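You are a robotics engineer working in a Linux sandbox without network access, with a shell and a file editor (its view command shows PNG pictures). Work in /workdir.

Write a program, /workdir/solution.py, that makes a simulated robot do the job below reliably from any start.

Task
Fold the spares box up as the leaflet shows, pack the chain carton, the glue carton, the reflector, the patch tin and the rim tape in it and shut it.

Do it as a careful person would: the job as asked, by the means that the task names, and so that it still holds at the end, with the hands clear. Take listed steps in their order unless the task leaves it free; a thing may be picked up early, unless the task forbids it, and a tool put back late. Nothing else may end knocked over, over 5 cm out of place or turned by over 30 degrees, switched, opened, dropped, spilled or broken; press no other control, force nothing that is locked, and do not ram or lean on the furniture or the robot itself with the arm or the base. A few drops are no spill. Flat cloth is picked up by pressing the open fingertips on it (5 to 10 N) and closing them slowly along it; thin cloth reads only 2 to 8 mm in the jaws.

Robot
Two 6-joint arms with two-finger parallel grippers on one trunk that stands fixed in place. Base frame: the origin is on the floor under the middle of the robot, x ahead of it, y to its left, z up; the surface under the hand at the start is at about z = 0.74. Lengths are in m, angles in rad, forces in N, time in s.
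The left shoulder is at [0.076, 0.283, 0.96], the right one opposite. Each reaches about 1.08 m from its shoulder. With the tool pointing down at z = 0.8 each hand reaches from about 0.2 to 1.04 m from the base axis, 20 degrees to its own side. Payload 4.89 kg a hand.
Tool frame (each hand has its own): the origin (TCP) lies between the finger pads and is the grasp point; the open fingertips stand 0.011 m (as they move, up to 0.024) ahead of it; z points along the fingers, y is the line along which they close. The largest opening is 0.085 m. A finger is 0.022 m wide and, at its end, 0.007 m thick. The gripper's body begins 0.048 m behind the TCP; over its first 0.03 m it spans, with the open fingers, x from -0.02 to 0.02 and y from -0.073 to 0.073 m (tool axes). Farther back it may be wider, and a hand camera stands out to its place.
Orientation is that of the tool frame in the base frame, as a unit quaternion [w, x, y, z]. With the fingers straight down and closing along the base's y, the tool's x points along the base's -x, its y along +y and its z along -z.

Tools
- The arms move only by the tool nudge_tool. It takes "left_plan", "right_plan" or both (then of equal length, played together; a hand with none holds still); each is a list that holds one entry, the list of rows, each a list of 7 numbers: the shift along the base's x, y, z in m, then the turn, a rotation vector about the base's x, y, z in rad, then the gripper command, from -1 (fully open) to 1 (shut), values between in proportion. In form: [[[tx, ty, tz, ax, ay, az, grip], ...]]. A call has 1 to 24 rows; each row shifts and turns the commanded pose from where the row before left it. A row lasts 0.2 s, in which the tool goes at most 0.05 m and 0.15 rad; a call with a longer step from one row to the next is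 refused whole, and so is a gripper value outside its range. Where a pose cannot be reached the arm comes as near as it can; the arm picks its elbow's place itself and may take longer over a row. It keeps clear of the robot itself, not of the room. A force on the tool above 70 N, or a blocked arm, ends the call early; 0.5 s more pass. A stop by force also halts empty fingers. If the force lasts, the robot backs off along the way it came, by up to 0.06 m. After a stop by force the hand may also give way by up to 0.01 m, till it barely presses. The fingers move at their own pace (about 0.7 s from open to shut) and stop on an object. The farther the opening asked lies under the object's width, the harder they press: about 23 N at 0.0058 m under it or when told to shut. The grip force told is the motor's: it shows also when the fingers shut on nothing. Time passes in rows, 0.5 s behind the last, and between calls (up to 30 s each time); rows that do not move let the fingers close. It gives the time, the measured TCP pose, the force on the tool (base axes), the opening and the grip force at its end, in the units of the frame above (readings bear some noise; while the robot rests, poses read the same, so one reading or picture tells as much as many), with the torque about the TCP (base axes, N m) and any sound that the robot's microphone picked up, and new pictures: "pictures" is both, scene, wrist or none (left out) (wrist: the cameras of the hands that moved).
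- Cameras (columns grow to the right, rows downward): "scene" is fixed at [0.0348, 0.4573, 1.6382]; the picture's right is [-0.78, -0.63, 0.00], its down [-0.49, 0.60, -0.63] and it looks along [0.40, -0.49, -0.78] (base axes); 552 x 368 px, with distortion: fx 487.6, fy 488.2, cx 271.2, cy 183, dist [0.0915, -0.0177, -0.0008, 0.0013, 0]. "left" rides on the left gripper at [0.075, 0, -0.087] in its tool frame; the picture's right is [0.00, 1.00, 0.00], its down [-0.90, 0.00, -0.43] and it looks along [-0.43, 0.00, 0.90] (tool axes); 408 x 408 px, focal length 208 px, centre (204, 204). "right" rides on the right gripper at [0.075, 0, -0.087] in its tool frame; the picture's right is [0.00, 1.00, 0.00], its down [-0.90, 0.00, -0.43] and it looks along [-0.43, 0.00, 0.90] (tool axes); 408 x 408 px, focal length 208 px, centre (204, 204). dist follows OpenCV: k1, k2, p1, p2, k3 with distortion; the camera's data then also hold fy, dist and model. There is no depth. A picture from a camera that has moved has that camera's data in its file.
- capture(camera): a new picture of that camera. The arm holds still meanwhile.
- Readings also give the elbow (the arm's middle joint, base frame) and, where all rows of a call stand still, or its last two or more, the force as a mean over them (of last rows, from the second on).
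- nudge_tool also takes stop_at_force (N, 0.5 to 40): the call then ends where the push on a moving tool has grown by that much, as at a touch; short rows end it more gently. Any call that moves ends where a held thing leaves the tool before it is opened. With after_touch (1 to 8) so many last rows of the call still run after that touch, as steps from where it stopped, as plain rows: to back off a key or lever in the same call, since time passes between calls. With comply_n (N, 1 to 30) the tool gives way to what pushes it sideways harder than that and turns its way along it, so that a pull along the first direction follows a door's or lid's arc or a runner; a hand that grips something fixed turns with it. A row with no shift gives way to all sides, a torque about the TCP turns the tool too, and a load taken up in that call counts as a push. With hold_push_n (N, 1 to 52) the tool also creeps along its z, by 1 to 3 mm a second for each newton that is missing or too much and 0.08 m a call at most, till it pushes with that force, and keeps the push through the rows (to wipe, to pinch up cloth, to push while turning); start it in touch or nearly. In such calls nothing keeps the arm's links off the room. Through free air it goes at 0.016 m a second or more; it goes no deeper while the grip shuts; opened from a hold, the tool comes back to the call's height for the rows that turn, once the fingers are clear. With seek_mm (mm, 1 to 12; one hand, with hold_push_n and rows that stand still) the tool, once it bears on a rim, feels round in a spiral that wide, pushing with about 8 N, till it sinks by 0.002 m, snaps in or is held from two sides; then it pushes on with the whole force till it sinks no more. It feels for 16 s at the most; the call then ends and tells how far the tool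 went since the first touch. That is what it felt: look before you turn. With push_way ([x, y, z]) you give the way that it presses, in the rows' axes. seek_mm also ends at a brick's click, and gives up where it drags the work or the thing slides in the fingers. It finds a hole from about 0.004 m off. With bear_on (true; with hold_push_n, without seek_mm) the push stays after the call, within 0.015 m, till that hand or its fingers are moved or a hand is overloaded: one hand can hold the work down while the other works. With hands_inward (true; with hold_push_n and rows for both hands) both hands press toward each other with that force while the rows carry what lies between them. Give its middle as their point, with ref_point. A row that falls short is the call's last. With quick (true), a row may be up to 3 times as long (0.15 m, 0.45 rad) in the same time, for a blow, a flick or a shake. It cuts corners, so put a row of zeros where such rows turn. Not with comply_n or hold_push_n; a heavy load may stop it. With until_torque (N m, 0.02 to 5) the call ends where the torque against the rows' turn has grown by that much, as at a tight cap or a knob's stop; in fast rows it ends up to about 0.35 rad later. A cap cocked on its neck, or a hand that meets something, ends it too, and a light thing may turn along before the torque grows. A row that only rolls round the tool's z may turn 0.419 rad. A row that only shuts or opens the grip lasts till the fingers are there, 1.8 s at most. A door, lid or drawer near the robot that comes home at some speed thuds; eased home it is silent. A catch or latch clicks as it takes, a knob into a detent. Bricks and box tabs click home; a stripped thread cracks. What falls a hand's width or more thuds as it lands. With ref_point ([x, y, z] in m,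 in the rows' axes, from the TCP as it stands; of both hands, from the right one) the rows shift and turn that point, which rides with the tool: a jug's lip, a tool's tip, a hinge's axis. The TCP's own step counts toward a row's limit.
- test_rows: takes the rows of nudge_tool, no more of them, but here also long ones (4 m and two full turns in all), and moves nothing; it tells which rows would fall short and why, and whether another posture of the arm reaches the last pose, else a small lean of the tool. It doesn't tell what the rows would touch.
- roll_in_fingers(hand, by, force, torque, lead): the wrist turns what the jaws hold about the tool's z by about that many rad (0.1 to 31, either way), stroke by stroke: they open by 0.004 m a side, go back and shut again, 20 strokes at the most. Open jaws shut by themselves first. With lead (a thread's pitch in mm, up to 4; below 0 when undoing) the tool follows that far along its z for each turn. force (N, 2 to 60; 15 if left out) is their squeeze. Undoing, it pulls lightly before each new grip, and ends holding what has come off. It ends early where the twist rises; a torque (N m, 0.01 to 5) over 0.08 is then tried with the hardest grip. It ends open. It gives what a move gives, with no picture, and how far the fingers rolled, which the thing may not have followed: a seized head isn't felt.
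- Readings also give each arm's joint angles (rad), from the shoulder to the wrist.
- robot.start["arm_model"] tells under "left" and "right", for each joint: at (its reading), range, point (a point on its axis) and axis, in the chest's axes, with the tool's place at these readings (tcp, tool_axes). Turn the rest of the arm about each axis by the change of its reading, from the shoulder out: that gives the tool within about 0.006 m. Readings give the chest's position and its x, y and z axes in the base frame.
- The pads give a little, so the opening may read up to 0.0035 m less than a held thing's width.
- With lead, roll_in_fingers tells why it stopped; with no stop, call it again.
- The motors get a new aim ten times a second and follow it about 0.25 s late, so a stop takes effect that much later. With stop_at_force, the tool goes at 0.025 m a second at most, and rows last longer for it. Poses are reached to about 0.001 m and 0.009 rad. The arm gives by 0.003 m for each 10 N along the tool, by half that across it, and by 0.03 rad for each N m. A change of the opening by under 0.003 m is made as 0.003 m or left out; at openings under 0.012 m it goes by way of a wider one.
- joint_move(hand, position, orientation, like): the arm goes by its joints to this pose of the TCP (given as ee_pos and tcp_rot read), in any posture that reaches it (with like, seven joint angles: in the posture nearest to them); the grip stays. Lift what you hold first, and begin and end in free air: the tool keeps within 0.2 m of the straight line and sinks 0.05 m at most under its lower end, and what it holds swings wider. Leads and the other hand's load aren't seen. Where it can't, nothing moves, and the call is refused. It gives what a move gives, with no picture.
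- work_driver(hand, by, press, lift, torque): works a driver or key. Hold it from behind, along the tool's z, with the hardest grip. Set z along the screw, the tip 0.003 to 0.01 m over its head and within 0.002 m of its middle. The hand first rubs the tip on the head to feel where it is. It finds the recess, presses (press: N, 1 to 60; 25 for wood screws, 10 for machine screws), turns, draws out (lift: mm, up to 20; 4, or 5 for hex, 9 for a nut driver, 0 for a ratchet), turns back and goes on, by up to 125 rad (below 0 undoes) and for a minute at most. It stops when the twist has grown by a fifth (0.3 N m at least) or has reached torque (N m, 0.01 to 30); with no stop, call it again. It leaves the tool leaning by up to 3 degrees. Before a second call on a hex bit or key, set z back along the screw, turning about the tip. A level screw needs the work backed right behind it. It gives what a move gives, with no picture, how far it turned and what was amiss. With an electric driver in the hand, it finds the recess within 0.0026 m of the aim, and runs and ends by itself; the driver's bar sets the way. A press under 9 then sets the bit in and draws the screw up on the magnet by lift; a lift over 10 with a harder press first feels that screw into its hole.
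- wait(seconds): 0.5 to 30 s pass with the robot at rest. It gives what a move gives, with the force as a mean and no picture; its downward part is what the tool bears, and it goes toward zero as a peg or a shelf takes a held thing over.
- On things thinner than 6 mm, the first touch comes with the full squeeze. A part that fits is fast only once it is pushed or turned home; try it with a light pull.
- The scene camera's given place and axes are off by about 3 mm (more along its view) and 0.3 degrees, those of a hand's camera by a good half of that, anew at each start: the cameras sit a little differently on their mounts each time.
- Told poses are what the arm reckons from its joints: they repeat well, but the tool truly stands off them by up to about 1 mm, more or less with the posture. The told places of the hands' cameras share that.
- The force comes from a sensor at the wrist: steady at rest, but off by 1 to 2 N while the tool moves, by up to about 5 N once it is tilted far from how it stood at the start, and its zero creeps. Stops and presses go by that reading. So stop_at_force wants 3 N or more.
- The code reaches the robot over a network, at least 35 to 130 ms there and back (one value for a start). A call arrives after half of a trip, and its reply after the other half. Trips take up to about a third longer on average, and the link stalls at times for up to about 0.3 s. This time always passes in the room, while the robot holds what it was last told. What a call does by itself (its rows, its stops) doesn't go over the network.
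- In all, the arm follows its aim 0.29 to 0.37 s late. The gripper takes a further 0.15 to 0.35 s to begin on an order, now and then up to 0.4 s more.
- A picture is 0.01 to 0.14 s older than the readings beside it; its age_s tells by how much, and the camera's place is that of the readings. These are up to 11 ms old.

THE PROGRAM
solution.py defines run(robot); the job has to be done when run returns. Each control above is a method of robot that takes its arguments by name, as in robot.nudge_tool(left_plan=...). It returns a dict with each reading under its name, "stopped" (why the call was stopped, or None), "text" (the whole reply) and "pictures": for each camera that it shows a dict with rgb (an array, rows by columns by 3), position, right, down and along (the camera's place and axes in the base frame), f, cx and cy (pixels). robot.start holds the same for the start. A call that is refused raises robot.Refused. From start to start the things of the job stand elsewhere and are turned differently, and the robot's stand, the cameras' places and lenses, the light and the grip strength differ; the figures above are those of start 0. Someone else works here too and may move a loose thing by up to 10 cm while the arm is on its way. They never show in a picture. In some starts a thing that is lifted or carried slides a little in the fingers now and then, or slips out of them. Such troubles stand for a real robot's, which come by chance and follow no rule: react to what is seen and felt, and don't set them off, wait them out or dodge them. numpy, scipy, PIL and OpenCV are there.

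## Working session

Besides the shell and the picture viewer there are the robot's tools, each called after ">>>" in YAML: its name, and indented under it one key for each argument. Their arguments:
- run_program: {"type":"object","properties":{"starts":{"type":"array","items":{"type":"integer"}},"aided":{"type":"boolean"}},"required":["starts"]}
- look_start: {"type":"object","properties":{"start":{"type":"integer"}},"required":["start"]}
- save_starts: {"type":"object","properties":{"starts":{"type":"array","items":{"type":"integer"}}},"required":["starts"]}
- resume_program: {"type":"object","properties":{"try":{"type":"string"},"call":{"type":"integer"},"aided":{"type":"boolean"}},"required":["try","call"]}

Start 0 reads:
time: 0.0
left_ee_pos: [0.4514, 0.3321, 1.0294]
left_tcp_rot: [-0.001, 0.0, 1.0, 0.0]
left_wrist_force: [0.0, 0.0, 0.0]
left_moment: [0.0, 0.0, 0.0]
left_finger_gap: 0.0853
left_gripper_force: 0.1
left_joint angles: [-0.119, -0.239, 0.0, 2.07, 1.831, 1.571, -0.12]
left_elbow: [-0.0389, 0.4009, 1.373]
right_ee_pos: [0.5556, -0.0738, 1.0451]
right_tcp_rot: [0.0, 0.0, 1.0, 0.0]
right_wrist_force: [0.0, 0.0, 0.0]
right_moment: [0.0, 0.0, 0.0]
right_finger_gap: 0.0853
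right_gripper_force: 0.1
right_joint angles: [0.386, 0.253, 0.0, 1.534, 1.787, 1.571, 0.386]
right_elbow: [0.1561, -0.373, 1.3711]
chest position: [0.0001, -0.0001, 0.9601]
chest axes: [[1.0, 0.0, 0.0], [0.0, 1.0, 0.0], [0.0, 0.0, 1.0]]
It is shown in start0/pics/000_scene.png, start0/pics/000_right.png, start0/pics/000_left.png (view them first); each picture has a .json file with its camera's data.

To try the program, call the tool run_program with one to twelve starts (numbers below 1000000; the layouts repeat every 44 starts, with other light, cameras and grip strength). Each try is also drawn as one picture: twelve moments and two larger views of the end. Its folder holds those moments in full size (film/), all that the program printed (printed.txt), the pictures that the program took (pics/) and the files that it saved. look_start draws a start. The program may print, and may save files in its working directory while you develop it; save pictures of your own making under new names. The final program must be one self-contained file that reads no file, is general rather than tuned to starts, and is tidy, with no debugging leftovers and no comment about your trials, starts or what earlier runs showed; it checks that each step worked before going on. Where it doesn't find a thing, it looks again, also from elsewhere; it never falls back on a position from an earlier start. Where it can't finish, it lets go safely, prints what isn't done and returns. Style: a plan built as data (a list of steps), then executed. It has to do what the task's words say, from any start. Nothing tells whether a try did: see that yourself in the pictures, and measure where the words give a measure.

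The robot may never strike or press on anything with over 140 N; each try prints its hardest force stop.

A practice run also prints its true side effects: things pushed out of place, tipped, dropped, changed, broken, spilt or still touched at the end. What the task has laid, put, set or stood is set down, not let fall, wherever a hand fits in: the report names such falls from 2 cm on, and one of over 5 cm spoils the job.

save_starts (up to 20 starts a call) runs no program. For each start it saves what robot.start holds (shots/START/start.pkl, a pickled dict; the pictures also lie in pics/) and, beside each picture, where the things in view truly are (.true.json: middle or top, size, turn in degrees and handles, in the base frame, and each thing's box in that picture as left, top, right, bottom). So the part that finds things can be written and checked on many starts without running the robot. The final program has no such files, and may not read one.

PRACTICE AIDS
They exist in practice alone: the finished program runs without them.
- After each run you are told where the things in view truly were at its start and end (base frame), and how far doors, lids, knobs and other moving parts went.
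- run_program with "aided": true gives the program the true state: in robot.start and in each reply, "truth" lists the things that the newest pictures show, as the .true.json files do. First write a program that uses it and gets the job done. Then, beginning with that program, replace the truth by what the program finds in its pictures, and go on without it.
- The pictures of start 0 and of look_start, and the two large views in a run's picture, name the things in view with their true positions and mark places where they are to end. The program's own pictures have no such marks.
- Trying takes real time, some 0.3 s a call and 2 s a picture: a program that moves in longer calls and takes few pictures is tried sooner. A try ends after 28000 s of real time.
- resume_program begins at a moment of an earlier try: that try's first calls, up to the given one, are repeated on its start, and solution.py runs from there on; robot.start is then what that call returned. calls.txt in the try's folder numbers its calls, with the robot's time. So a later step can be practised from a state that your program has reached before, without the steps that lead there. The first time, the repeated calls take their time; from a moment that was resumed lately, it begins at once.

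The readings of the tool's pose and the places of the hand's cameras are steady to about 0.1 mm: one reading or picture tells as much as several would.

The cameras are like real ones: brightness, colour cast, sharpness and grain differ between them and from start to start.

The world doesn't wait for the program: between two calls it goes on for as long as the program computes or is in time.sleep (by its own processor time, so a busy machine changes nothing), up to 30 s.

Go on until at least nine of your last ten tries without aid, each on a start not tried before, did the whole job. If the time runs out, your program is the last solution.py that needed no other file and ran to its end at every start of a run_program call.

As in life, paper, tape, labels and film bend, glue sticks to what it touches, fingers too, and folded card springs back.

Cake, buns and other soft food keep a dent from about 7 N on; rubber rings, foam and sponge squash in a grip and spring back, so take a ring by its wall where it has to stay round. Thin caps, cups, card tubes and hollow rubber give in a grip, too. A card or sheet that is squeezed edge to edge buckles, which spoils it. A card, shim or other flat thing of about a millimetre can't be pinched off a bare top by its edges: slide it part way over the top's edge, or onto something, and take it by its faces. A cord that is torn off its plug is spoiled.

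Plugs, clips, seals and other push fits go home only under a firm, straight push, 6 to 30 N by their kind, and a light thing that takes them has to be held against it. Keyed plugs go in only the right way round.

```bash
cd /workdir; ls -laR . | head -50; cat start0/pics/*.json; nproc; python3 -V; pip list 2>/dev/null
```

```text
.:
total 16
drwxr-xr-x  4 agent agent 4096 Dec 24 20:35 .
drwxr-xr-x 22 root  root  4096 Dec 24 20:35 ..
drwxr-xr-x  2 agent agent 4096 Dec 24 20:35 pics
drwxr-xr-x  3 agent agent 4096 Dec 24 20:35 start0

./pics:
total 8
drwxr-xr-x 2 agent agent 4096 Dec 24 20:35 .
drwxr-xr-x 4 agent agent 4096 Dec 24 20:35 ..

./start0:
total 12
drwxr-xr-x 3 agent agent 4096 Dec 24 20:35 .
drwxr-xr-x 4 agent agent 4096 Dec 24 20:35 ..
drwxr-xr-x 2 agent agent 4096 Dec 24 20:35 pics

./start0/pics:
total 804
drwxr-xr-x 2 agent agent   4096 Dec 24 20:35 .
drwxr-xr-x 3 agent agent   4096 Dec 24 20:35 ..
-rw-r--r-- 1 agent agent    193 Jan  1  1970 000_left.json
-rw-r--r-- 1 agent agent 254992 Jan  1  1970 000_left.png
-rw-r--r-- 1 agent agent    197 Jan  1  1970 000_right.json
-rw-r--r-- 1 agent agent 225304 Jan  1  1970 000_right.png
-rw-r--r-- 1 agent agent    277 Jan  1  1970 000_scene.json
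-rw-r--r-- 1 agent agent 314002 Jan  1  1970 000_scene.png
{"position": [0.3764, 0.3322, 1.1176], "right": [0.0002, 1.0, 0.0005], "down": [0.9033, -0.0005, 0.429], "along": [0.429, 0.0004, -0.9033], "f": 207.6, "cx": 204.0, "cy": 204.0, "age_s": 0.025}{"position": [0.4809, -0.0733, 1.1325], "right": [-0.0001, 1.0, 0.0005], "down": [0.9027, -0.0001, 0.4301], "along": [0.4301, 0.0005, -0.9027], "f": 207.6, "cx": 204.0, "cy": 204.0, "age_s": 0.048}{"position": [0.0348, 0.4573, 1.6382], "right": [-0.7761, -0.6306, 0.0], "down": [-0.4893, 0.6023, -0.6308], "along": [0.3977, -0.4896, -0.776], "f": 487.6, "cx": 271.2, "cy": 183.0, "fy": 488.2, "dist": [0.0915, -0.0177, -0.0008, 0.0013, 0], "model": "radial", "age_s": 0.028}2
Python 3.13.15
```

View /workdir/start0/pics/000_scene.png

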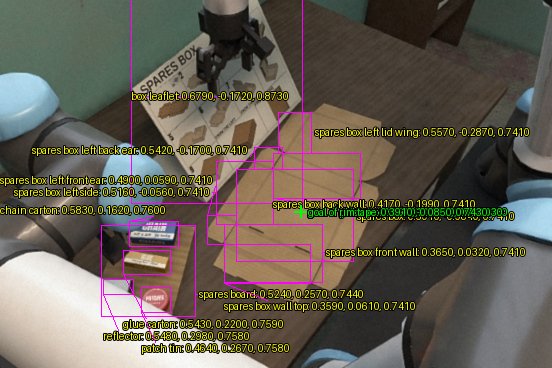

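View /workdir/start0/pics/000_right.png

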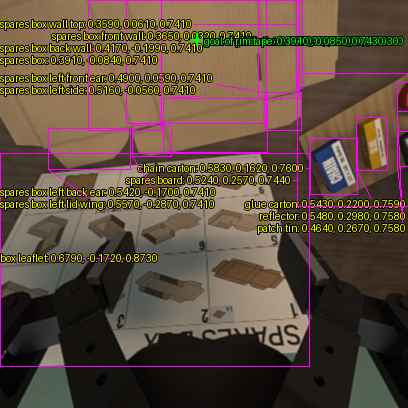

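View /workdir/start0/pics/000_left.png

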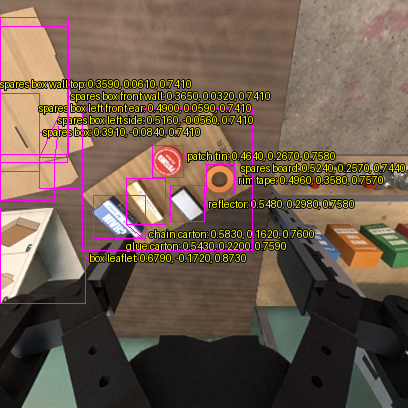

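>>> save_starts:
  starts: [0,1,2,3,4,5,6,7,8,9,10,11,12,13,14,15,16,17,18,19]

```text
shots/0: start.pkl, pics/000_scene.true.json, pics/000_right.true.json, pics/000_left.true.json
shots/1: start.pkl, pics/000_scene.true.json, pics/000_right.true.json, pics/000_left.true.json
shots/2: start.pkl, pics/000_scene.true.json, pics/000_right.true.json, pics/000_left.true.json
shots/3: start.pkl, pics/000_scene.true.json, pics/000_right.true.json, pics/000_left.true.json
shots/4: start.pkl, pics/000_scene.true.json, pics/000_right.true.json, pics/000_left.true.json
shots/5: start.pkl, pics/000_scene.true.json, pics/000_right.true.json, pics/000_left.true.json
shots/6: start.pkl, pics/000_scene.true.json, pics/000_right.true.json, pics/000_left.true.json
shots/7: start.pkl, pics/000_scene.true.json, pics/000_right.true.json, pics/000_left.true.json
shots/8: start.pkl, pics/000_scene.true.json, pics/000_right.true.json, pics/000_left.true.json
shots/9: start.pkl, pics/000_scene.true.json, pics/000_right.true.json, pics/000_left.true.json
shots/10: start.pkl, pics/000_scene.true.json, pics/000_right.true.json, pics/000_left.true.json
shots/11: start.pkl, pics/000_scene.true.json, pics/000_right.true.json, pics/000_left.true.json
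shots/12: start.pkl, pics/000_scene.true.json, pics/000_right.true.json, pics/000_left.true.json
shots/13: start.pkl, pics/000_scene.true.json, pics/000_right.true.json, pics/000_left.true.json
shots/14: start.pkl, pics/000_scene.true.json, pics/000_right.true.json, pics/000_left.true.json
shots/15: start.pkl, pics/000_scene.true.json, pics/000_right.true.json, pics/000_left.true.json
shots/16: start.pkl, pics/000_scene.true.json, pics/000_right.true.json, pics/000_left.true.json
shots/17: start.pkl, pics/000_scene.true.json, pics/000_right.true.json, pics/000_left.true.json
shots/18: start.pkl, pics/000_scene.true.json, pics/000_right.true.json, pics/000_left.true.json
shots/19: start.pkl, pics/000_scene.true.json, pics/000_right.true.json, pics/000_left.true.json
```

```bash
cd /workdir; ls -R shots/0; cat shots/0/pics/000_scene.true.json; echo; python3 -c "
import pickle
s=pickle.load(open('shots/0/start.pkl','rb'))
for k,v in s.items():
    if k!='pictures': print(k, repr(v))
print(s['pictures']['scene'].keys())
"
```

```text
shots/0:
pics
start.pkl

shots/0/pics:
000_left.json
000_left.png
000_left.true.json
000_right.json
000_right.png
000_right.true.json
000_scene.json
000_scene.png
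000_scene.true.json
{"time_s": 0.0, "things": [{"name": "spares box", "centre": [0.391, -0.084, 0.741], "size": [0.203, 0.183, 0.003], "yaw": -167.0, "tilt": 0, "foot_top_z": [0.74, 0.743], "box": [236, 169, 353, 261]}, {"name": "chain carton", "centre": [0.583, 0.162, 0.76], "size": [0.09, 0.046, 0.022], "yaw": -145.0, "tilt": 0, "foot_top_z": [0.749, 0.771], "box": [129, 221, 178, 246]}, {"name": "spares box inside", "top": [0.391, -0.085, 0.743], "size": [0.176, 0.146], "yaw": -167.0}, {"name": "glue carton", "centre": [0.543, 0.22, 0.759], "size": [0.086, 0.026, 0.02], "yaw": -152.0, "tilt": 0, "foot_top_z": [0.749, 0.769], "box": [123, 250, 170, 274]}, {"name": "reflector", "centre": [0.548, 0.298, 0.758], "size": [0.064, 0.036, 0.018], "yaw": -143.0, "tilt": 0, "foot_top_z": [0.749, 0.767], "box": [103, 279, 133, 294]}, {"name": "patch tin", "centre": [0.464, 0.267, 0.758], "size": [0.052, 0.052, 0.019], "yaw": -138.0, "tilt": 0, "foot_top_z": [0.749, 0.768], "box": [141, 287, 170, 312]}, {"name": "rim tape", "centre": [0.496, 0.358, 0.757], "size": [0.05, 0.05, 0.017], "yaw": -148.0, "tilt": 0, "foot_top_z": [0.749, 0.766]}, {"name": "box leaflet", "centre": [0.679, -0.172, 0.873], "size": [0.42, 0.193, 0.265], "yaw": -84.0, "tilt": 0, "foot_top_z": [0.74, 1.005], "box": [131, -5, 302, 203]}, {"name": "spares board", "centre": [0.524, 0.257, 0.744], "size": [0.16, 0.29, 0.009], "yaw": -148.0, "tilt": 0, "foot_top_z": [0.74, 0.749], "box": [101, 225, 195, 316]}, {"name": "spares box left side", "centre": [0.516, -0.056, 0.741], "moves": "turns", "axis": [0.22, -0.98, 0.0], "pivot": [0.49, -0.061, 0.741], "now": 0.0, "shut_open": [90.0, 0.0], "box": [216, 161, 273, 224]}, {"name": "spares box left back ear", "centre": [0.542, -0.17, 0.741], "handles": [[0.536, -0.195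, 0.741]], "moves": "turns", "axis": [-0.98, -0.22, 0.0], "pivot": [0.536, -0.142, 0.741], "now": 0.0, "shut_open": [90.0, 0.0], "box": [254, 147, 282, 169]}, {"name": "spares box left front ear", "centre": [0.49, 0.059, 0.741], "handles": [[0.475, 0.079, 0.741]], "moves": "turns", "axis": [0.98, 0.22, 0.0], "pivot": [0.498, 0.031, 0.741], "now": -0.0, "shut_open": [90.0, 0.0], "box": [207, 215, 236, 244]}, {"name": "spares box back wall", "centre": [0.417, -0.199, 0.741], "moves": "turns", "axis": [-0.98, -0.22, 0.0], "pivot": [0.411, -0.173, 0.741], "now": -0.0, "shut_open": [90.0, 0.0], "box": [273, 153, 360, 198]}, {"name": "spares box left lid wing", "centre": [0.557, -0.287, 0.741], "handles": [[0.576, -0.296, 0.741]], "moves": "turns", "axis": [0.22, -0.98, 0.0], "pivot": [0.536, -0.288, 0.741], "now": 0.0, "shut_open": [90.0, 0.0], "box": [278, 112, 311, 153]}, {"name": "spares box front wall", "centre": [0.365, 0.032, 0.741], "moves": "turns", "axis": [0.98, 0.22, 0.0], "pivot": [0.371, 0.006, 0.741], "now": -0.0, "shut_open": [90.0, 0.0], "box": [224, 224, 322, 282]}, {"name": "spares box wall top", "centre": [0.359, 0.061, 0.741], "moves": "turns", "axis": [0.98, 0.22, 0.0], "pivot": [0.36, 0.057, 0.741], "now": -0.0, "shut_open": [90.0, 0.0], "box": [224, 244, 310, 283]}]}
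stopped None
text 'time: 0.0\nleft_ee_pos: [0.4514, 0.3321, 1.0294]\nleft_tcp_rot: [-0.001, 0.0, 1.0, 0.0]\nleft_wrist_force: [0.0, 0.0, 0.0]\nleft_moment: [0.0, 0.0, 0.0]\nleft_finger_gap: 0.0853\nleft_gripper_force: 0.1\nleft_joint angles: [-0.119, -0.239, 0.0, 2.07, 1.831, 1.571, -0.12]\nleft_elbow: [-0.0389, 0.4009, 1.373]\nright_ee_pos: [0.5556, -0.0738, 1.0451]\nright_tcp_rot: [0.0, 0.0, 1.0, 0.0]\nright_wrist_force: [0.0, 0.0, 0.0]\nright_moment: [0.0, 0.0, 0.0]\nright_finger_gap: 0.0853\nright_gripper_force: 0.1\nright_joint angles: [0.386, 0.253, 0.0, 1.534, 1.787, 1.571, 0.386]\nright_elbow: [0.1561, -0.373, 1.3711]\nchest position: [0.0001, -0.0001, 0.9601]\nchest axes: [[1.0, 0.0, 0.0], [0.0, 1.0, 0.0], [0.0, 0.0, 1.0]]'
time 0.0
left_ee_pos [0.4514, 0.3321, 1.0294]
left_tcp_rot [-0.001, 0.0, 1.0, 0.0]
left_wrist_force [0.0, 0.0, 0.0]
left_moment [0.0, 0.0, 0.0]
left_finger_gap 0.0853
left_gripper_force 0.1
left_joint angles [-0.119, -0.239, 0.0, 2.07, 1.831, 1.571, -0.12]
left_elbow [-0.0389, 0.4009, 1.373]
right_ee_pos [0.5556, -0.0738, 1.0451]
right_tcp_rot [0.0, 0.0, 1.0, 0.0]
right_wrist_force [0.0, 0.0, 0.0]
right_moment [0.0, 0.0, 0.0]
right_finger_gap 0.0853
right_gripper_force 0.1
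right_joint angles [0.386, 0.253, 0.0, 1.534, 1.787, 1.571, 0.386]
right_elbow [0.1561, -0.373, 1.3711]
chest position [0.0001, -0.0001, 0.9601]
chest axes [[1.0, 0.0, 0.0], [0.0, 1.0, 0.0], [0.0, 0.0, 1.0]]
arm_model {'left': {'at': [-0.11956, -0.23859, 0.0, 2.07066, 1.83068, 1.57132, -0.11973], 'range': [[-2.96706, 2.96706], [-1.65806, 1.95477], [0.0, 0.0], [0.03491, 2.86234], [-1.15192, 4.76475], [-2.96706, 2.96706], [-3.05433, 3.05433]], 'point': [[0.06, 0.42, 0.0], [0.0765, 0.283, 0.0], [0.0765, 0.283, 0.0], [-0.0389, 0.4011, 0.413], [0.3371, 0.4462, 0.3117], [0.3523, 0.3201, 0.3117], [0.4514, 0.3321, 0.2116]], 'axis': [[0.0, 0.0, -1.0], [-0.1192, 0.9929, 0.0], [0.0, 0.0, 0.0], [-0.1192, 0.9929, 0.0], [0.1192, -0.9929, 0.0], [0.9929, 0.1192, -0.0014], [0.0014, -0.0003, 1.0]], 'slides': [False, False, False, False, False, False, False], 'tcp': [0.4512, 0.3321, 0.0695], 'tool_axes': [[-1.0, 0.0002, 0.0014], [0.0002, 1.0, 0.0003], [-0.0014, 0.0003, -1.0]]}, 'right': {'at': [0.38624, 0.25342, 0.0, 1.53432, 1.78774, 1.57027, 0.38642], 'range': [[-2.96706, 2.96706], [-1.65806, 1.95477], [0.0, 0.0], [0.03491, 2.86234], [-1.15192, 4.76475], [-2.96706, 2.96706], [-3.05433, 3.05433]], 'point': [[0.06, -0.42, 0.0], [0.008, -0.2922, 0.0], [0.008, -0.2922, 0.0], [0.1561, -0.3734, 0.4114], [0.5107, -0.2291, 0.327], [0.4628, -0.1115, 0.327], [0.5554, -0.0738, 0.227]], 'axis': [[0.0, 0.0, 1.0], [-0.3768, 0.9263, 0.0], [0.0, 0.0, 0.0], [-0.3768, 0.9263, 0.0], [0.3768, -0.9263, 0.0], [-0.9263, -0.3768, 0.0001], [-0.0003, 0.0004, -1.0]], 'slides': [False, False, False, False, False, False, False], 'tcp': [0.5554, -0.0737, 0.085], 'tool_axes': [[-1.0, 0.0001, 0.0003], [0.0001, 1.0, 0.0004], [-0.0003, 0.0004, -1.0]]}}
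dict_keys(['position', 'right', 'down', 'along', 'f', 'cx', 'cy', 'fy', 'dist', 'model', 'age_s', 'rgb'])
```

>>> save_starts:
  starts: [20,21,22,23,24,25,26,27,28,29,30,31,32,33,34,35,36,37,38,39]

```text
shots/20: start.pkl, pics/000_scene.true.json, pics/000_right.true.json, pics/000_left.true.json
shots/21: start.pkl, pics/000_scene.true.json, pics/000_right.true.json, pics/000_left.true.json
shots/22: start.pkl, pics/000_scene.true.json, pics/000_right.true.json, pics/000_left.true.json
shots/23: start.pkl, pics/000_scene.true.json, pics/000_right.true.json, pics/000_left.true.json
shots/24: start.pkl, pics/000_scene.true.json, pics/000_right.true.json, pics/000_left.true.json
shots/25: start.pkl, pics/000_scene.true.json, pics/000_right.true.json, pics/000_left.true.json
shots/26: start.pkl, pics/000_scene.true.json, pics/000_right.true.json, pics/000_left.true.json
shots/27: start.pkl, pics/000_scene.true.json, pics/000_right.true.json, pics/000_left.true.json
shots/28: start.pkl, pics/000_scene.true.json, pics/000_right.true.json, pics/000_left.true.json
shots/29: start.pkl, pics/000_scene.true.json, pics/000_right.true.json, pics/000_left.true.json
shots/30: start.pkl, pics/000_scene.true.json, pics/000_right.true.json, pics/000_left.true.json
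shots/31: start.pkl, pics/000_scene.true.json, pics/000_right.true.json, pics/000_left.true.json
shots/32: start.pkl, pics/000_scene.true.json, pics/000_right.true.json, pics/000_left.true.json
shots/33: start.pkl, pics/000_scene.true.json, pics/000_right.true.json, pics/000_left.true.json
shots/34: start.pkl, pics/000_scene.true.json, pics/000_right.true.json, pics/000_left.true.json
shots/35: start.pkl, pics/000_scene.true.json, pics/000_right.true.json, pics/000_left.true.json
shots/36: start.pkl, pics/000_scene.true.json, pics/000_right.true.json, pics/000_left.true.json
shots/37: start.pkl, pics/000_scene.true.json, pics/000_right.true.json, pics/000_left.true.json
shots/38: start.pkl, pics/000_scene.true.json, pics/000_right.true.json, pics/000_left.true.json
shots/39: start.pkl, pics/000_scene.true.json, pics/000_right.true.json, pics/000_left.true.json
```

>>> save_starts:
  starts: [40,41,42,43]

```text
shots/40: start.pkl, pics/000_scene.true.json, pics/000_right.true.json, pics/000_left.true.json
shots/41: start.pkl, pics/000_scene.true.json, pics/000_right.true.json, pics/000_left.true.json
shots/42: start.pkl, pics/000_scene.true.json, pics/000_right.true.json, pics/000_left.true.json
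shots/43: start.pkl, pics/000_scene.true.json, pics/000_right.true.json, pics/000_left.true.json
```

```bash
cd /workdir; mkdir -p tmp; cat > montage.py <<'E'
import sys
from PIL import Image, ImageDraw
def montage(files,out,cols,scale=1.0,labels=None):
    ims=[Image.open(f).convert('RGB') if isinstance(f,str) else Image.fromarray(f) for f in files]
    ims=[i.resize((int(i.width*scale),int(i.height*scale)),Image.LANCZOS) for i in ims]
    w=max(i.width for i in ims);h=max(i.height for i in ims)
    rows=(len(ims)+cols-1)//cols
    M=Image.new('RGB',(w*cols,h*rows))
    d=ImageDraw.Draw(M)
    for k,i in enumerate(ims):
        M.paste(i,((k%cols)*w,(k//cols)*h))
        lab=labels[k] if labels else (files[k].split('/')[-1] if isinstance(files[k],str) else str(k))
        d.text(((k%cols)*w+3,(k//cols)*h+3),str(lab),fill=(255,255,0))
    M.save(out)
if __name__=='__main__':
    montage(sys.argv[4:],sys.argv[1],int(sys.argv[2]),float(sys.argv[3]))
E
python3 -c "
from montage import *
montage([f'shots/{i}/pics/000_scene.png' for i in range(12)],'tmp/m.png',3,1.0,labels=list(range(12)))
"
python3 - <<'E'
import json
for i in range(44):
    T={}
    for c in ['scene','left','right']:
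        for t in json.load(open(f'/workdir/shots/{i}/pics/000_{c}.true.json'))['things']:
            T[t['name']]=t
    b=T['spares box']; l=T.get('box leaflet'); s=T['spares board']
    print(i,b['centre'],b['size'],b['yaw'],'| leaf',l['centre'],l['yaw'],'| board',s['centre'][:2],s['yaw'], len(T))
E
```

```text
0 [0.391, -0.084, 0.741] [0.203, 0.183, 0.003] -167.0 | leaf [0.679, -0.172, 0.873] -84.0 | board [0.524, 0.257] -148.0 16
1 [0.41, -0.248, 0.741] [0.203, 0.183, 0.003] -163.0 | leaf [0.744, -0.275, 0.873] -88.0 | board [0.516, 0.132] -94.0 16
2 [0.529, -0.237, 0.741] [0.203, 0.183, 0.003] 149.0 | leaf [0.837, -0.222, 0.873] -93.0 | board [0.679, 0.18] -178.0 16
3 [0.521, -0.223, 0.741] [0.203, 0.183, 0.003] 149.0 | leaf [0.821, -0.198, 0.873] -90.0 | board [0.653, 0.235] 77.0 16
4 [0.466, -0.292, 0.741] [0.203, 0.183, 0.003] -165.0 | leaf [0.766, -0.275, 0.873] -86.0 | board [0.584, 0.122] 93.0 16
5 [0.4, -0.154, 0.741] [0.203, 0.183, 0.003] -159.0 | leaf [0.749, -0.153, 0.873] -82.0 | board [0.445, 0.285] -98.0 16
6 [0.383, -0.193, 0.741] [0.203, 0.183, 0.003] 170.0 | leaf [0.688, -0.221, 0.873] -81.0 | board [0.422, 0.193] 0.0 16
7 [0.358, -0.118, 0.741] [0.203, 0.183, 0.003] -172.0 | leaf [0.703, -0.148, 0.873] -83.0 | board [0.394, 0.284] 13.0 16
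8 [0.479, -0.218, 0.741] [0.203, 0.183, 0.003] -163.0 | leaf [0.79, -0.196, 0.873] -84.0 | board [0.626, 0.183] -90.0 16
9 [0.425, -0.044, 0.741] [0.203, 0.183, 0.003] 175.0 | leaf [0.799, -0.179, 0.873] -90.0 | board [0.628, 0.29] 20.0 16
10 [0.396, -0.201, 0.741] [0.203, 0.183, 0.003] 169.0 | leaf [0.687, -0.267, 0.873] -86.0 | board [0.524, 0.121] 55.0 16
11 [0.36, -0.083, 0.741] [0.203, 0.183, 0.003] -163.0 | leaf [0.674, -0.116, 0.873] -88.0 | board [0.475, 0.289] -10.0 16
12 [0.453, -0.112, 0.741] [0.203, 0.183, 0.003] 178.0 | leaf [0.724, -0.024, 0.873] -84.0 | board [0.42, 0.304] -17.0 16
13 [0.438, -0.156, 0.741] [0.203, 0.183, 0.003] -171.0 | leaf [0.798, -0.225, 0.873] -86.0 | board [0.583, 0.193] -13.0 16
14 [0.453, -0.174, 0.741] [0.203, 0.183, 0.003] -176.0 | leaf [0.722, -0.183, 0.873] -83.0 | board [0.42, 0.157] 111.0 16Traceback (most recent call last):
  File "<stdin>", line 7, in <module>
KeyError: 'spares board'
```

View /workdir/tmp/m.png

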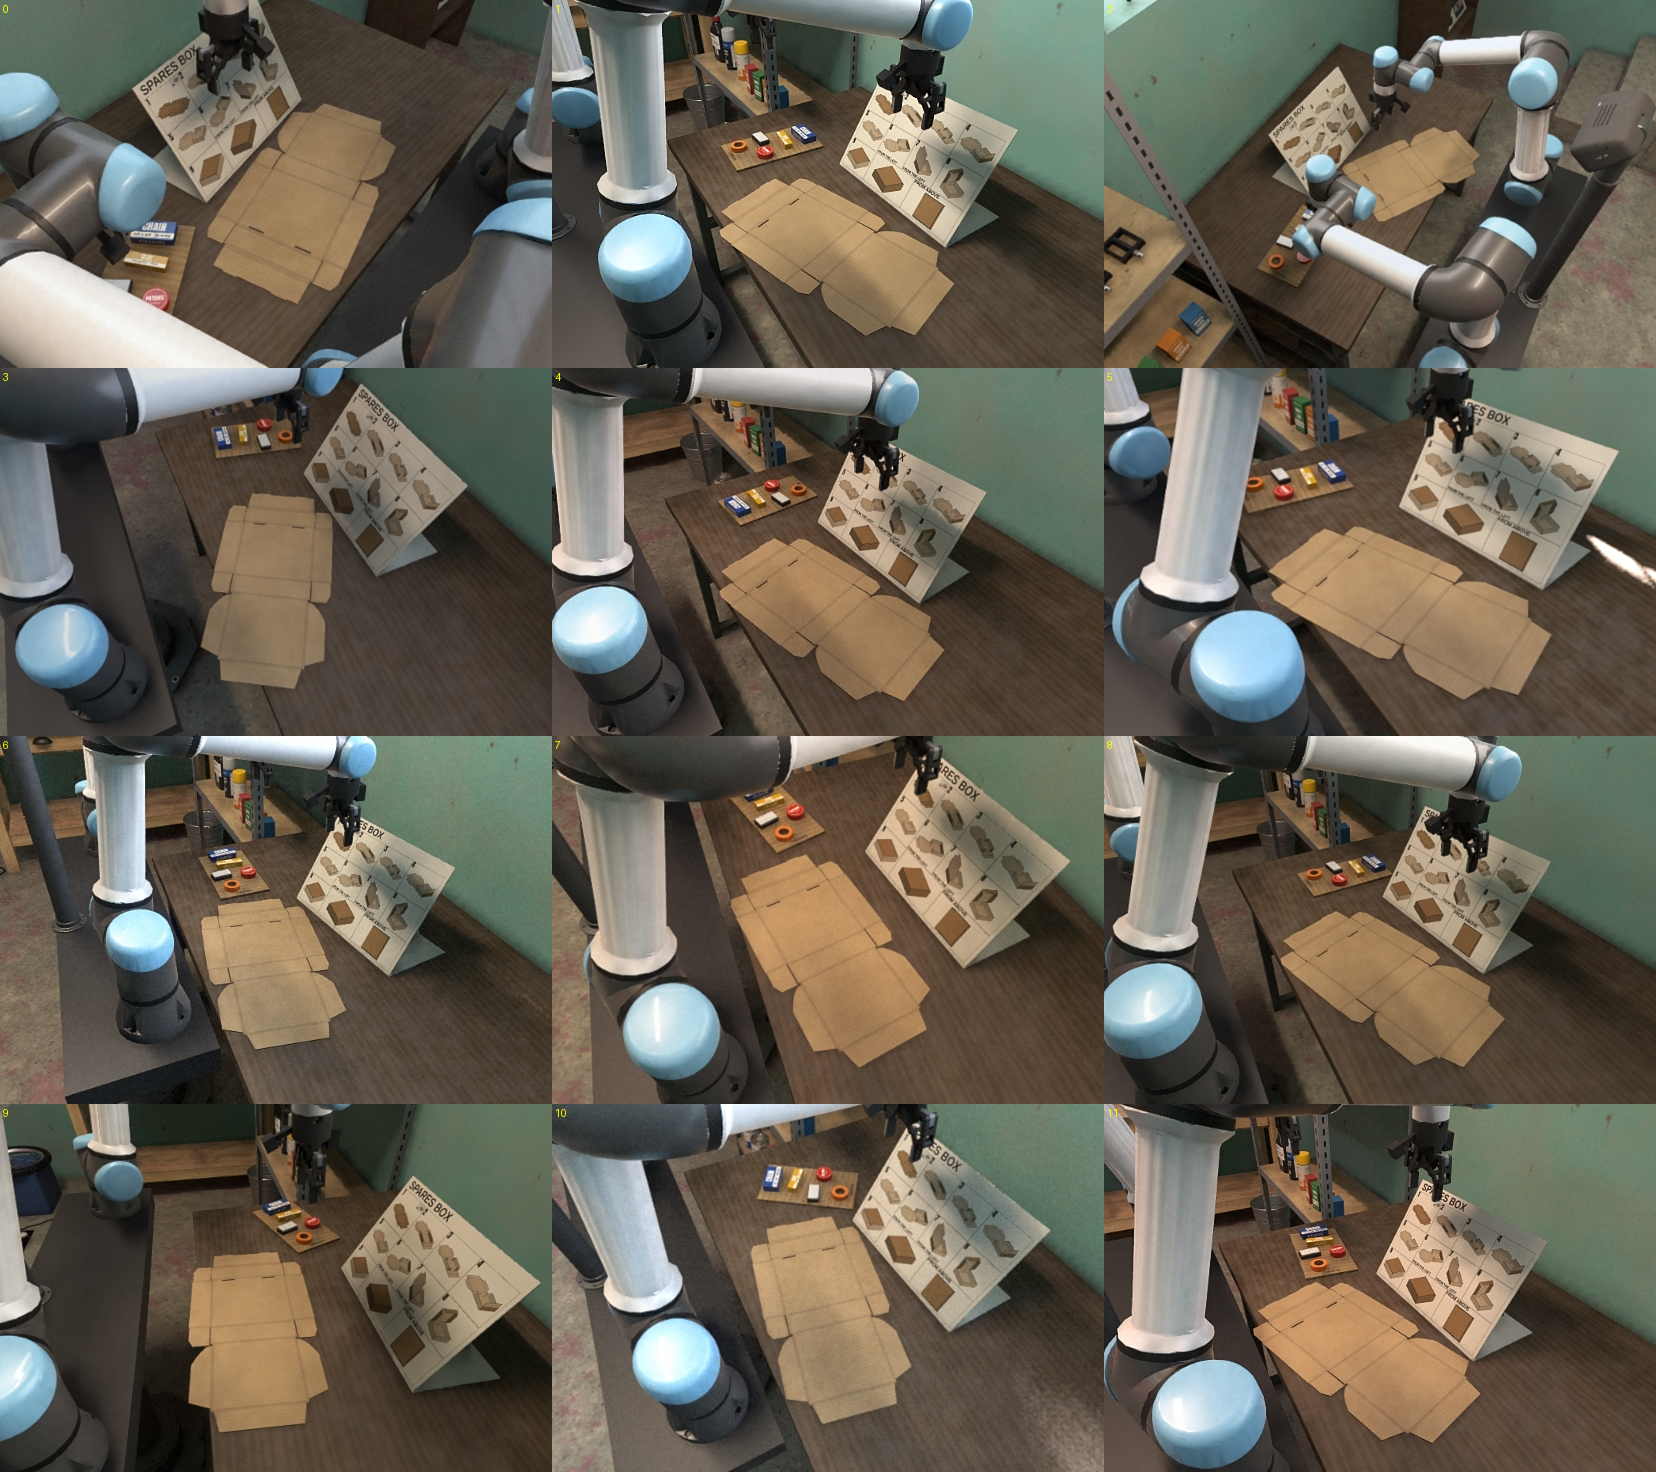

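```bash
cd /workdir; python3 - <<'E'
import json,pickle
names=set()
for i in range(44):
    T={}
    for c in ['scene','left','right']:
        for t in json.load(open(f'/workdir/shots/{i}/pics/000_{c}.true.json'))['things']:
            T[t['name']]=t
    names|=set(T)
    b=T['spares box']; l=T.get('box leaflet'); s=T.get('spares board',{'centre':[0,0],'yaw':0})
    S=pickle.load(open(f'/workdir/shots/{i}/start.pkl','rb'))
    print(i,b['centre'],b['yaw'],'| leaf',l['centre'][:2],l['yaw'],'| board',s['centre'][:2],s['yaw'], len(T), S['left_ee_pos'],S['right_ee_pos'], S['chest position'][2])
print(names)
for n in ['chain carton','glue carton','reflector','patch tin','rim tape']:
    sz=set()
    for i in range(44):
        for c in ['scene','left','right']:
            for t in json.load(open(f'/workdir/shots/{i}/pics/000_{c}.true.json'))['things']:
                if t['name']==n: sz.add(tuple(t['size']))
    print(n,sz)
E
```

```text
0 [0.391, -0.084, 0.741] -167.0 | leaf [0.679, -0.172] -84.0 | board [0.524, 0.257] -148.0 16 [0.4514, 0.3321, 1.0294] [0.5556, -0.0738, 1.0451] 0.9601
1 [0.41, -0.248, 0.741] -163.0 | leaf [0.744, -0.275] -88.0 | board [0.516, 0.132] -94.0 16 [0.5615, 0.2295, 1.0393] [0.6334, -0.3424, 1.0277] 0.96
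2 [0.529, -0.237, 0.741] 149.0 | leaf [0.837, -0.222] -93.0 | board [0.679, 0.18] -178.0 16 [0.519, 0.2118, 1.022] [0.6044, -0.2958, 0.9752] 0.9599
3 [0.521, -0.223, 0.741] 149.0 | leaf [0.821, -0.198] -90.0 | board [0.653, 0.235] 77.0 16 [0.5329, 0.3611, 1.0335] [0.6104, -0.0921, 1.0218] 0.96
4 [0.466, -0.292, 0.741] -165.0 | leaf [0.766, -0.275] -86.0 | board [0.584, 0.122] 93.0 16 [0.6291, 0.2222, 0.9989] [0.6619, -0.2962, 1.0105] 0.96
5 [0.4, -0.154, 0.741] -159.0 | leaf [0.749, -0.153] -82.0 | board [0.445, 0.285] -98.0 16 [0.5562, 0.3991, 1.0309] [0.6422, -0.0782, 0.9741] 0.9601
6 [0.383, -0.193, 0.741] 170.0 | leaf [0.688, -0.221] -81.0 | board [0.422, 0.193] 0.0 16 [0.5811, 0.3216, 1.0008] [0.5819, -0.2163, 1.0357] 0.9599
7 [0.358, -0.118, 0.741] -172.0 | leaf [0.703, -0.148] -83.0 | board [0.394, 0.284] 13.0 16 [0.4704, 0.4913, 1.0703] [0.5899, -0.083, 1.0629] 0.96
8 [0.479, -0.218, 0.741] -163.0 | leaf [0.79, -0.196] -84.0 | board [0.626, 0.183] -90.0 16 [0.6029, 0.3289, 1.0546] [0.7074, -0.2774, 0.9976] 0.96
9 [0.425, -0.044, 0.741] 175.0 | leaf [0.799, -0.179] -90.0 | board [0.628, 0.29] 20.0 16 [0.6283, 0.5031, 1.0176] [0.5572, -0.0597, 1.0476] 0.96
10 [0.396, -0.201, 0.741] 169.0 | leaf [0.687, -0.267] -86.0 | board [0.524, 0.121] 55.0 16 [0.5337, 0.1711, 1.0525] [0.5898, -0.2033, 1.0781] 0.9601
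11 [0.36, -0.083, 0.741] -163.0 | leaf [0.674, -0.116] -88.0 | board [0.475, 0.289] -10.0 16 [0.4328, 0.3566, 1.0639] [0.605, -0.073, 1.0559] 0.96
12 [0.453, -0.112, 0.741] 178.0 | leaf [0.724, -0.024] -84.0 | board [0.42, 0.304] -17.0 16 [0.5204, 0.4962, 1.0173] [0.5601, 0.0122, 1.0596] 0.96
13 [0.438, -0.156, 0.741] -171.0 | leaf [0.798, -0.225] -86.0 | board [0.583, 0.193] -13.0 16 [0.5436, 0.3254, 1.0109] [0.5381, -0.1575, 1.0781] 0.96
14 [0.453, -0.174, 0.741] -176.0 | leaf [0.722, -0.183] -83.0 | board [0.42, 0.157] 111.0 16 [0.544, 0.2838, 1.0492] [0.6333, -0.2421, 1.0595] 0.96
15 [0.485, -0.085, 0.741] -180.0 | leaf [0.765, -0.17] -90.0 | board [0, 0] 0 16 [0.6578, 0.4565, 1.0409] [0.5479, -0.1189, 1.0656] 0.9601
16 [0.434, -0.179, 0.741] 171.0 | leaf [0.733, -0.17] -94.0 | board [0.528, 0.18] 91.0 16 [0.5727, 0.2662, 0.9885] [0.5329, -0.174, 1.0265] 0.9599
17 [0.51, -0.267, 0.741] -171.0 | leaf [0.851, -0.236] -86.0 | board [0.576, 0.173] 41.0 16 [0.6813, 0.3297, 1.0098] [0.6251, -0.2412, 1.0142] 0.9601Traceback (most recent call last):
  File "<stdin>", line 11, in <module>
TypeError: 'NoneType' object is not subscriptable
```

```bash
cd /workdir; python3 - <<'E'
import json,pickle
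names=set()
for i in range(18,44):
    T={}
    for c in ['scene','left','right']:
        for t in json.load(open(f'/workdir/shots/{i}/pics/000_{c}.true.json'))['things']:
            T[t['name']]=t
    names|=set(T)
    D={'centre':[0,0],'yaw':0}
    b=T['spares box']; l=T.get('box leaflet',D); s=T.get('spares board',D)
    print(i,b['centre'],b['yaw'],'| leaf',l['centre'][:2],l['yaw'],'| board',s['centre'][:2],s['yaw'], len(T))
print(names)
for n in ['chain carton','glue carton','reflector','patch tin','rim tape']:
    sz=set()
    for i in range(44):
        for c in ['scene','left','right']:
            for t in json.load(open(f'/workdir/shots/{i}/pics/000_{c}.true.json'))['things']:
                if t['name']==n: sz.add(tuple(t['size']))
    print(n,sz)
E
cat > solution.py <<'E'
import numpy as np
from scipy.spatial.transform import Rotation as Rot
def quat(R):
    q=Rot.from_matrix(R).as_quat(); return [float(q[3]),float(q[0]),float(q[1]),float(q[2])]
def run(robot):
    T={t['name']:t for t in robot.start['truth']}
    print(robot.start['truth'])
    L=np.array(T['box leaflet']['centre'])
    B=np.array(T['spares box']['centre'])
    # tool: z along fingers; camera at +x tool
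    def pose_for(cam_pos,look,right):
        look=np.array(look)/np.linalg.norm(look); right=np.array(right,float); right-=look*(right@look); right/=np.linalg.norm(right)
        down=np.cross(look,right)
        C=np.array([right,down,look]).T
        Ct=np.array([[0,1,0],[-0.903,0,-0.43],[-0.43,0,0.903]]).T
        R=C@Ct.T
        u,s,v=np.linalg.svd(R);R=u@v
        return np.array(cam_pos)-R@np.array([0.075,0,-0.087]),R
    robot.nudge_tool(right_plan=[[[-0.04,0,0.01,0,0,0,-1]]*5])
    yaw=np.radians(T['box leaflet']['yaw'])
    rt=np.array([np.cos(yaw),np.sin(yaw),0]); n=np.array([np.sin(yaw),-np.cos(yaw),0]) # toward robot
    print(rt,n)
    nn=n*np.cos(0.5)+np.array([0,0,np.sin(0.5)])
    up=-n*np.sin(0.5)+np.array([0,0,np.cos(0.5)])
    for d,u,v in [(0.26,0,0),(0.17,-0.11,0.05),(0.17,0,0.05),(0.17,0.11,0.05),(0.17,0.11,-0.02),(0.17,0,-0.02),(0.17,-0.11,-0.02)]:
        p,R=pose_for(L+nn*d+rt*u+up*v,-nn,rt)
        try:
            r=robot.joint_move(hand='right',position=p.tolist(),orientation=quat(R))
            print(r['text'])
            r=robot.capture(camera='right')
        except robot.Refused as e: print('refused',e)
E
```

```text
18 [0.553, -0.1, 0.741] 169.0 | leaf [0, 0] 0 | board [0.604, 0.222] -118.0 16
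19 [0.791, -0.238, 0.741] -153.0 | leaf [0, 0] 0 | board [0.542, 0.117] 23.0 16
20 [0.446, -0.214, 0.741] 156.0 | leaf [0.79, -0.249] -80.0 | board [0.451, 0.168] 143.0 16
21 [0.399, -0.151, 0.741] -177.0 | leaf [0.752, -0.207] -90.0 | board [0.575, 0.185] 99.0 16
22 [0.419, -0.101, 0.741] 162.0 | leaf [0.702, -0.012] -97.0 | board [0.403, 0.32] 150.0 16
23 [0.509, -0.221, 0.741] 157.0 | leaf [0.81, -0.22] -91.0 | board [0.683, 0.168] 58.0 16
24 [0.486, -0.238, 0.741] 170.0 | leaf [0.78, -0.184] -86.0 | board [0.551, 0.215] -134.0 16
25 [0.412, -0.235, 0.741] 168.0 | leaf [0.749, -0.185] -84.0 | board [0.584, 0.221] 19.0 16
26 [0.458, -0.136, 0.741] -174.0 | leaf [0.732, -0.11] -85.0 | board [0.576, 0.227] -98.0 16
27 [0.389, -0.268, 0.741] 164.0 | leaf [0.689, -0.258] -91.0 | board [0.412, 0.111] -145.0 16
28 [0.401, -0.049, 0.741] -174.0 | leaf [0.691, -0.068] -85.0 | board [0.45, 0.334] -154.0 16
29 [0.402, -0.195, 0.741] 166.0 | leaf [0.714, -0.216] -90.0 | board [0.466, 0.199] 37.0 16
30 [0.458, 0.007, 0.741] 171.0 | leaf [0.761, -0.074] -94.0 | board [0, 0] 0 16
31 [0.499, -0.082, 0.741] -175.0 | leaf [0.825, -0.149] -84.0 | board [0.613, 0.266] -61.0 16
32 [0.4, -0.153, 0.741] 179.0 | leaf [0.711, -0.142] -102.0 | board [0.59, 0.223] 77.0 16
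33 [0.446, -0.26, 0.741] 168.0 | leaf [0.785, -0.322] -79.0 | board [0.652, 0.081] 82.0 16
34 [0.347, -0.215, 0.741] -163.0 | leaf [0.676, -0.178] -85.0 | board [0.451, 0.199] -178.0 16
35 [0.727, -0.173, 0.741] -134.0 | leaf [0, 0] 0 | board [0.578, 0.101] 131.0 16
36 [0.515, -0.098, 0.741] 167.0 | leaf [0.794, -0.156] -93.0 | board [0.525, 0.218] 69.0 16
37 [0.327, -0.226, 0.741] 177.0 | leaf [0.69, -0.111] -91.0 | board [0.441, 0.176] -173.0 16
38 [0.355, -0.115, 0.741] -165.0 | leaf [0.681, -0.039] -77.0 | board [0.332, 0.298] -174.0 16
39 [0.513, -0.11, 0.741] -177.0 | leaf [0.801, -0.176] -88.0 | board [0.615, 0.218] -92.0 16
40 [0.566, -0.248, 0.741] 177.0 | leaf [0, 0] 0 | board [0.582, 0.154] -18.0 16
41 [0.507, -0.269, 0.741] -179.0 | leaf [0.796, -0.271] -80.0 | board [0.548, 0.128] -61.0 16
42 [0.446, -0.182, 0.741] -169.0 | leaf [0.736, -0.274] -81.0 | board [0.469, 0.166] 122.0 16
43 [0.431, -0.101, 0.741] 165.0 | leaf [0.75, -0.128] -92.0 | board [0.496, 0.302] -49.0 16
{'glue carton', 'spares box wall top', 'spares box right front ear', 'box leaflet', 'spares box left front ear', 'spares box inner wall', 'patch tin', 'spares board', 'spares box lid', 'spares box left side', 'chain carton', 'spares box left lid wing', 'spares box lid flap', 'spares box front wall', 'rim tape', 'inner tube box', 'spares box', 'spares box left back ear', 'spares box right side', 'spares box back wall', 'reflector', 'spares box right lid wing', 'spares box inside', 'spares box right back ear'}
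chain carton {(0.09, 0.046, 0.022)}
glue carton {(0.086, 0.026, 0.02)}
reflector {(0.064, 0.036, 0.018)}
patch tin {(0.052, 0.052, 0.019)}
rim tape {(0.05, 0.05, 0.017)}
```

>>> run_program:
  starts: [13]
  aided: true

```text
start 13: the program ran to its end; ended at 14 s after 14 calls; force stops 0; side effects: none; picture: runs/004_start13/film.png
truly, at the start (base frame, m): spares box middle [0.438, -0.156, 0.741], turned -171.0 degrees; chain carton middle [0.608, 0.302, 0.76], turned -10.0 degrees; spares box inside top [0.438, -0.157, 0.743], turned -171.0 degrees; glue carton middle [0.597, 0.233, 0.759], turned -17.0 degrees; reflector middle [0.538, 0.181, 0.758], turned -8.0 degrees; patch tin middle [0.618, 0.144, 0.758], turned -3.0 degrees; rim tape middle [0.532, 0.102, 0.757], turned -13.0 degrees; spares board middle [0.583, 0.193, 0.744], turned -13.0 degrees; spares box left side middle [0.564, -0.136, 0.741], turned to 0.0 degrees (shut 90.0, open 0.0); spares box left back ear middle [0.583, -0.252, 0.741], turned to 0.0 degrees (shut 90.0, open 0.0); spares box left front ear middle [0.546, -0.019, 0.741], turned to -0.0 degrees (shut 90.0, open 0.0); spares box back wall middle [0.456, -0.272, 0.741], turned to -0.0 degrees (shut 90.0, open 0.0); box leaflet middle [0.798, -0.225, 0.873], turned -86.0 degrees; spares box front wall middle [0.419, -0.039, 0.741], turned to -0.0 degrees (shut 90.0, open 0.0); spares box wall top middle [0.415, -0.009, 0.741], turned to -0.0 degrees (shut 90.0, open 0.0); spares box left lid wing middle [0.591, -0.369, 0.741], turned to 0.0 degrees (shut 90.0, open 0.0)
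truly, at the end (base frame, m): spares box middle [0.438, -0.156, 0.741], turned -171.0 degrees; chain carton middle [0.608, 0.302, 0.76], turned -10.0 degrees; spares box inside top [0.438, -0.157, 0.743], turned -171.0 degrees; glue carton middle [0.597, 0.233, 0.759], turned -17.0 degrees; reflector middle [0.538, 0.181, 0.758], turned -8.0 degrees; patch tin middle [0.618, 0.144, 0.758], turned -3.0 degrees; rim tape middle [0.532, 0.102, 0.757], turned -13.0 degrees; box leaflet middle [0.798, -0.225, 0.873], turned -86.0 degrees; spares box left side middle [0.564, -0.136, 0.741], turned to 0.0 degrees (shut 90.0, open 0.0); spares box left back ear middle [0.583, -0.252, 0.741], turned to 0.0 degrees (shut 90.0, open 0.0); spares box left front ear middle [0.546, -0.019, 0.741], turned to -0.0 degrees (shut 90.0, open 0.0); spares board middle [0.583, 0.193, 0.744], turned -13.0 degrees; spares box left lid wing middle [0.591, -0.369, 0.741], turned to 0.0 degrees (shut 90.0, open 0.0); spares box back wall middle [0.456, -0.272, 0.741], turned to -0.0 degrees (shut 90.0, open 0.0); spares box front wall middle [0.419, -0.039, 0.741], turned to -0.0 degrees (shut 90.0, open 0.0); spares box wall top middle [0.415, -0.009, 0.741], turned to -0.0 degrees (shut 90.0, open 0.0)
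truly, parts that move: spares box left side turns from 90 (shut) to 0 (open) degrees: 0 at the start, 0 to 0 on the way, 0 at the end; spares box left back ear turns from 90 (shut) to 0 (open) degrees: 0 at the start, 0 to 0 on the way, 0 at the end; spares box left front ear turns from 90 (shut) to 0 (open) degrees: -0 at the start, -0 to -0 on the way, -0 at the end; spares box back wall turns from 90 (shut) to 0 (open) degrees: -0 at the start, -0 to -0 on the way, -0 at the end; spares box front wall turns from 90 (shut) to 0 (open) degrees: -0 at the start, -0 to -0 on the way, -0 at the end; spares box wall top turns from 90 (shut) to 0 (open) degrees: -0 at the start, -0 to -0 on the way, -0 at the end; spares box left lid wing turns from 90 (shut) to 0 (open) degrees: 0 at the start, 0 to 0 on the way, 0 at the end; spares box right side turns from 90 (shut) to 0 (open) degrees: 0 at the start, 0 to 0 on the way, 0 at the end
-0.7, -4.4]
right_moment: [-0.06, -0.52, 0.14]
right_finger_gap: 0.0851
right_gripper_force: 0.1
right_joint angles: [-0.152, 0.496, 0.0, 1.953, 0.822, -1.351, -0.012]
right_elbow: [0.261, -0.444, 1.3339]
chest position: [-0.0002, -0.0001, 0.96]
chest axes: [[1.0, -0.0001, 0.0], [0.0001, 1.0, 0.0], [0.0, 0.0, 1.0]]
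time: 10.9
left_ee_pos: [0.5436, 0.3252, 1.0109]
left_tcp_rot: [0.0, 0.0, 1.0, 0.0]
left_wrist_force: [0.5, -0.2, -0.1]
left_moment: [0.04, 0.07, 0.0]
left_finger_gap: 0.0851
left_gripper_force: 0.0
left_joint angles: [-0.082, 0.012, 0.0, 1.902, 1.915, 1.571, -0.082]
left_elbow: [0.0661, 0.4129, 1.3849]
right_ee_pos: [0.7295, -0.3401, 0.8572]
right_tcp_rot: [-0.023, 0.725, 0.025, 0.687]
right_wrist_force: [1.4, -0.8, -3.8]
right_moment: [-0.08, -0.45, 0.21]
right_finger_gap: 0.0851
right_gripper_force: 0.0
right_joint angles: [-0.168, 0.579, 0.0, 2.072, 1.025, -1.335, -0.014]
right_elbow: [0.2901, -0.4521, 1.3161]
chest position: [-0.0002, 0.0, 0.96]
chest axes: [[1.0, 0.0, 0.0], [0.0, 1.0, 0.0], [0.0, 0.0, 1.0]]
time: 12.5
left_ee_pos: [0.5434, 0.3257, 1.0109]
left_tcp_rot: [0.0, 0.0, 1.0, 0.0]
left_wrist_force: [0.9, -0.3, 0.2]
left_moment: [0.05, 0.12, 0.0]
left_finger_gap: 0.0851
left_gripper_force: 0.2
left_joint angles: [-0.084, 0.012, 0.0, 1.902, 1.915, 1.571, -0.082]
left_elbow: [0.0651, 0.4131, 1.3849]
right_ee_pos: [0.722, -0.2299, 0.8572]
right_tcp_rot: [-0.024, 0.725, 0.025, 0.687]
right_wrist_force: [1.0, -1.4, -5.2]
right_moment: [-0.04, -0.63, 0.26]
right_finger_gap: 0.0851
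right_gripper_force: 0.0
right_joint angles: [0.093, 0.609, 0.0, 2.005, 0.988, -1.595, 0.002]
right_elbow: [0.301, -0.391, 1.3089]
chest position: [-0.0002, 0.0, 0.96]
chest axes: [[1.0, 0.0001, 0.0], [-0.0001, 1.0, 0.0001], [0.0, -0.0001, 1.0]]
time: 13.9
left_ee_pos: [0.5436, 0.3257, 1.0108]
left_tcp_rot: [0.0, 0.0, 1.0, 0.0]
left_wrist_force: [1.5, -0.2, 0.2]
left_moment: [0.03, 0.22, -0.02]
left_finger_gap: 0.0851
left_gripper_force: 0.1
left_joint angles: [-0.082, 0.012, 0.0, 1.902, 1.915, 1.571, -0.082]
left_elbow: [0.0662, 0.4131, 1.3851]
right_ee_pos: [0.7148, -0.1208, 0.8571]
right_tcp_rot: [-0.023, 0.725, 0.024, 0.687]
right_wrist_force: [0.8, -1.3, -5.3]
right_moment: [-0.08, -0.65, 0.26]
right_finger_gap: 0.0851
right_gripper_force: 0.0
right_joint angles: [0.33, 0.674, 0.0, 1.861, 0.908, -1.834, 0.014]
right_elbow: [0.309, -0.327, 1.2919]
chest position: [-0.0002, 0.0001, 0.96]
chest axes: [[1.0, 0.0001, 0.0], [-0.0001, 1.0, 0.0], [0.0, 0.0, 1.0]]
```

```bash
cd /workdir; ls runs/004_start13 runs/004_start13/pics; cat runs/004_start13/calls.txt | cut -c1-200; python3 -c "
from montage import *
import glob
f=sorted(glob.glob('runs/004_start13/pics/*right.png'))
print(f)
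montage(f[1:],'tmp/m.png',4,1.2)
montage([f'shots/{i}/pics/000_scene.png' for i in [18,19,35,40,15,30]],'tmp/m2.png',3,1.0,labels=[18,19,35,40,15,30])
"
```

```text
runs/004_start13:
calls.txt
film
film.png
pics
printed.txt
solution.py

runs/004_start13/pics:
000_left.json
000_left.png
000_right.json
000_right.png
000_scene.json
000_scene.png
005_right.json
005_right.png
007_right.json
007_right.png
009_right.json
009_right.png
011_right.json
011_right.png
014_right.json
014_right.png
016_right.json
016_right.png
1 1.8 s nudge_tool
2 6.7 s joint_move
3 6.8 s capture
4 8.2 s joint_move
5 8.3 s capture
6 9.6 s joint_move
7 9.7 s capture
8 10.9 s joint_move
9 11.1 s capture
10 12.5 s joint_move
11 12.6 s capture
12 13.9 s joint_move
13 14.0 s capture
['runs/004_start13/pics/000_right.png', 'runs/004_start13/pics/005_right.png', 'runs/004_start13/pics/007_right.png', 'runs/004_start13/pics/009_right.png', 'runs/004_start13/pics/011_right.png', 'runs/004_start13/pics/014_right.png', 'runs/004_start13/pics/016_right.png']
```

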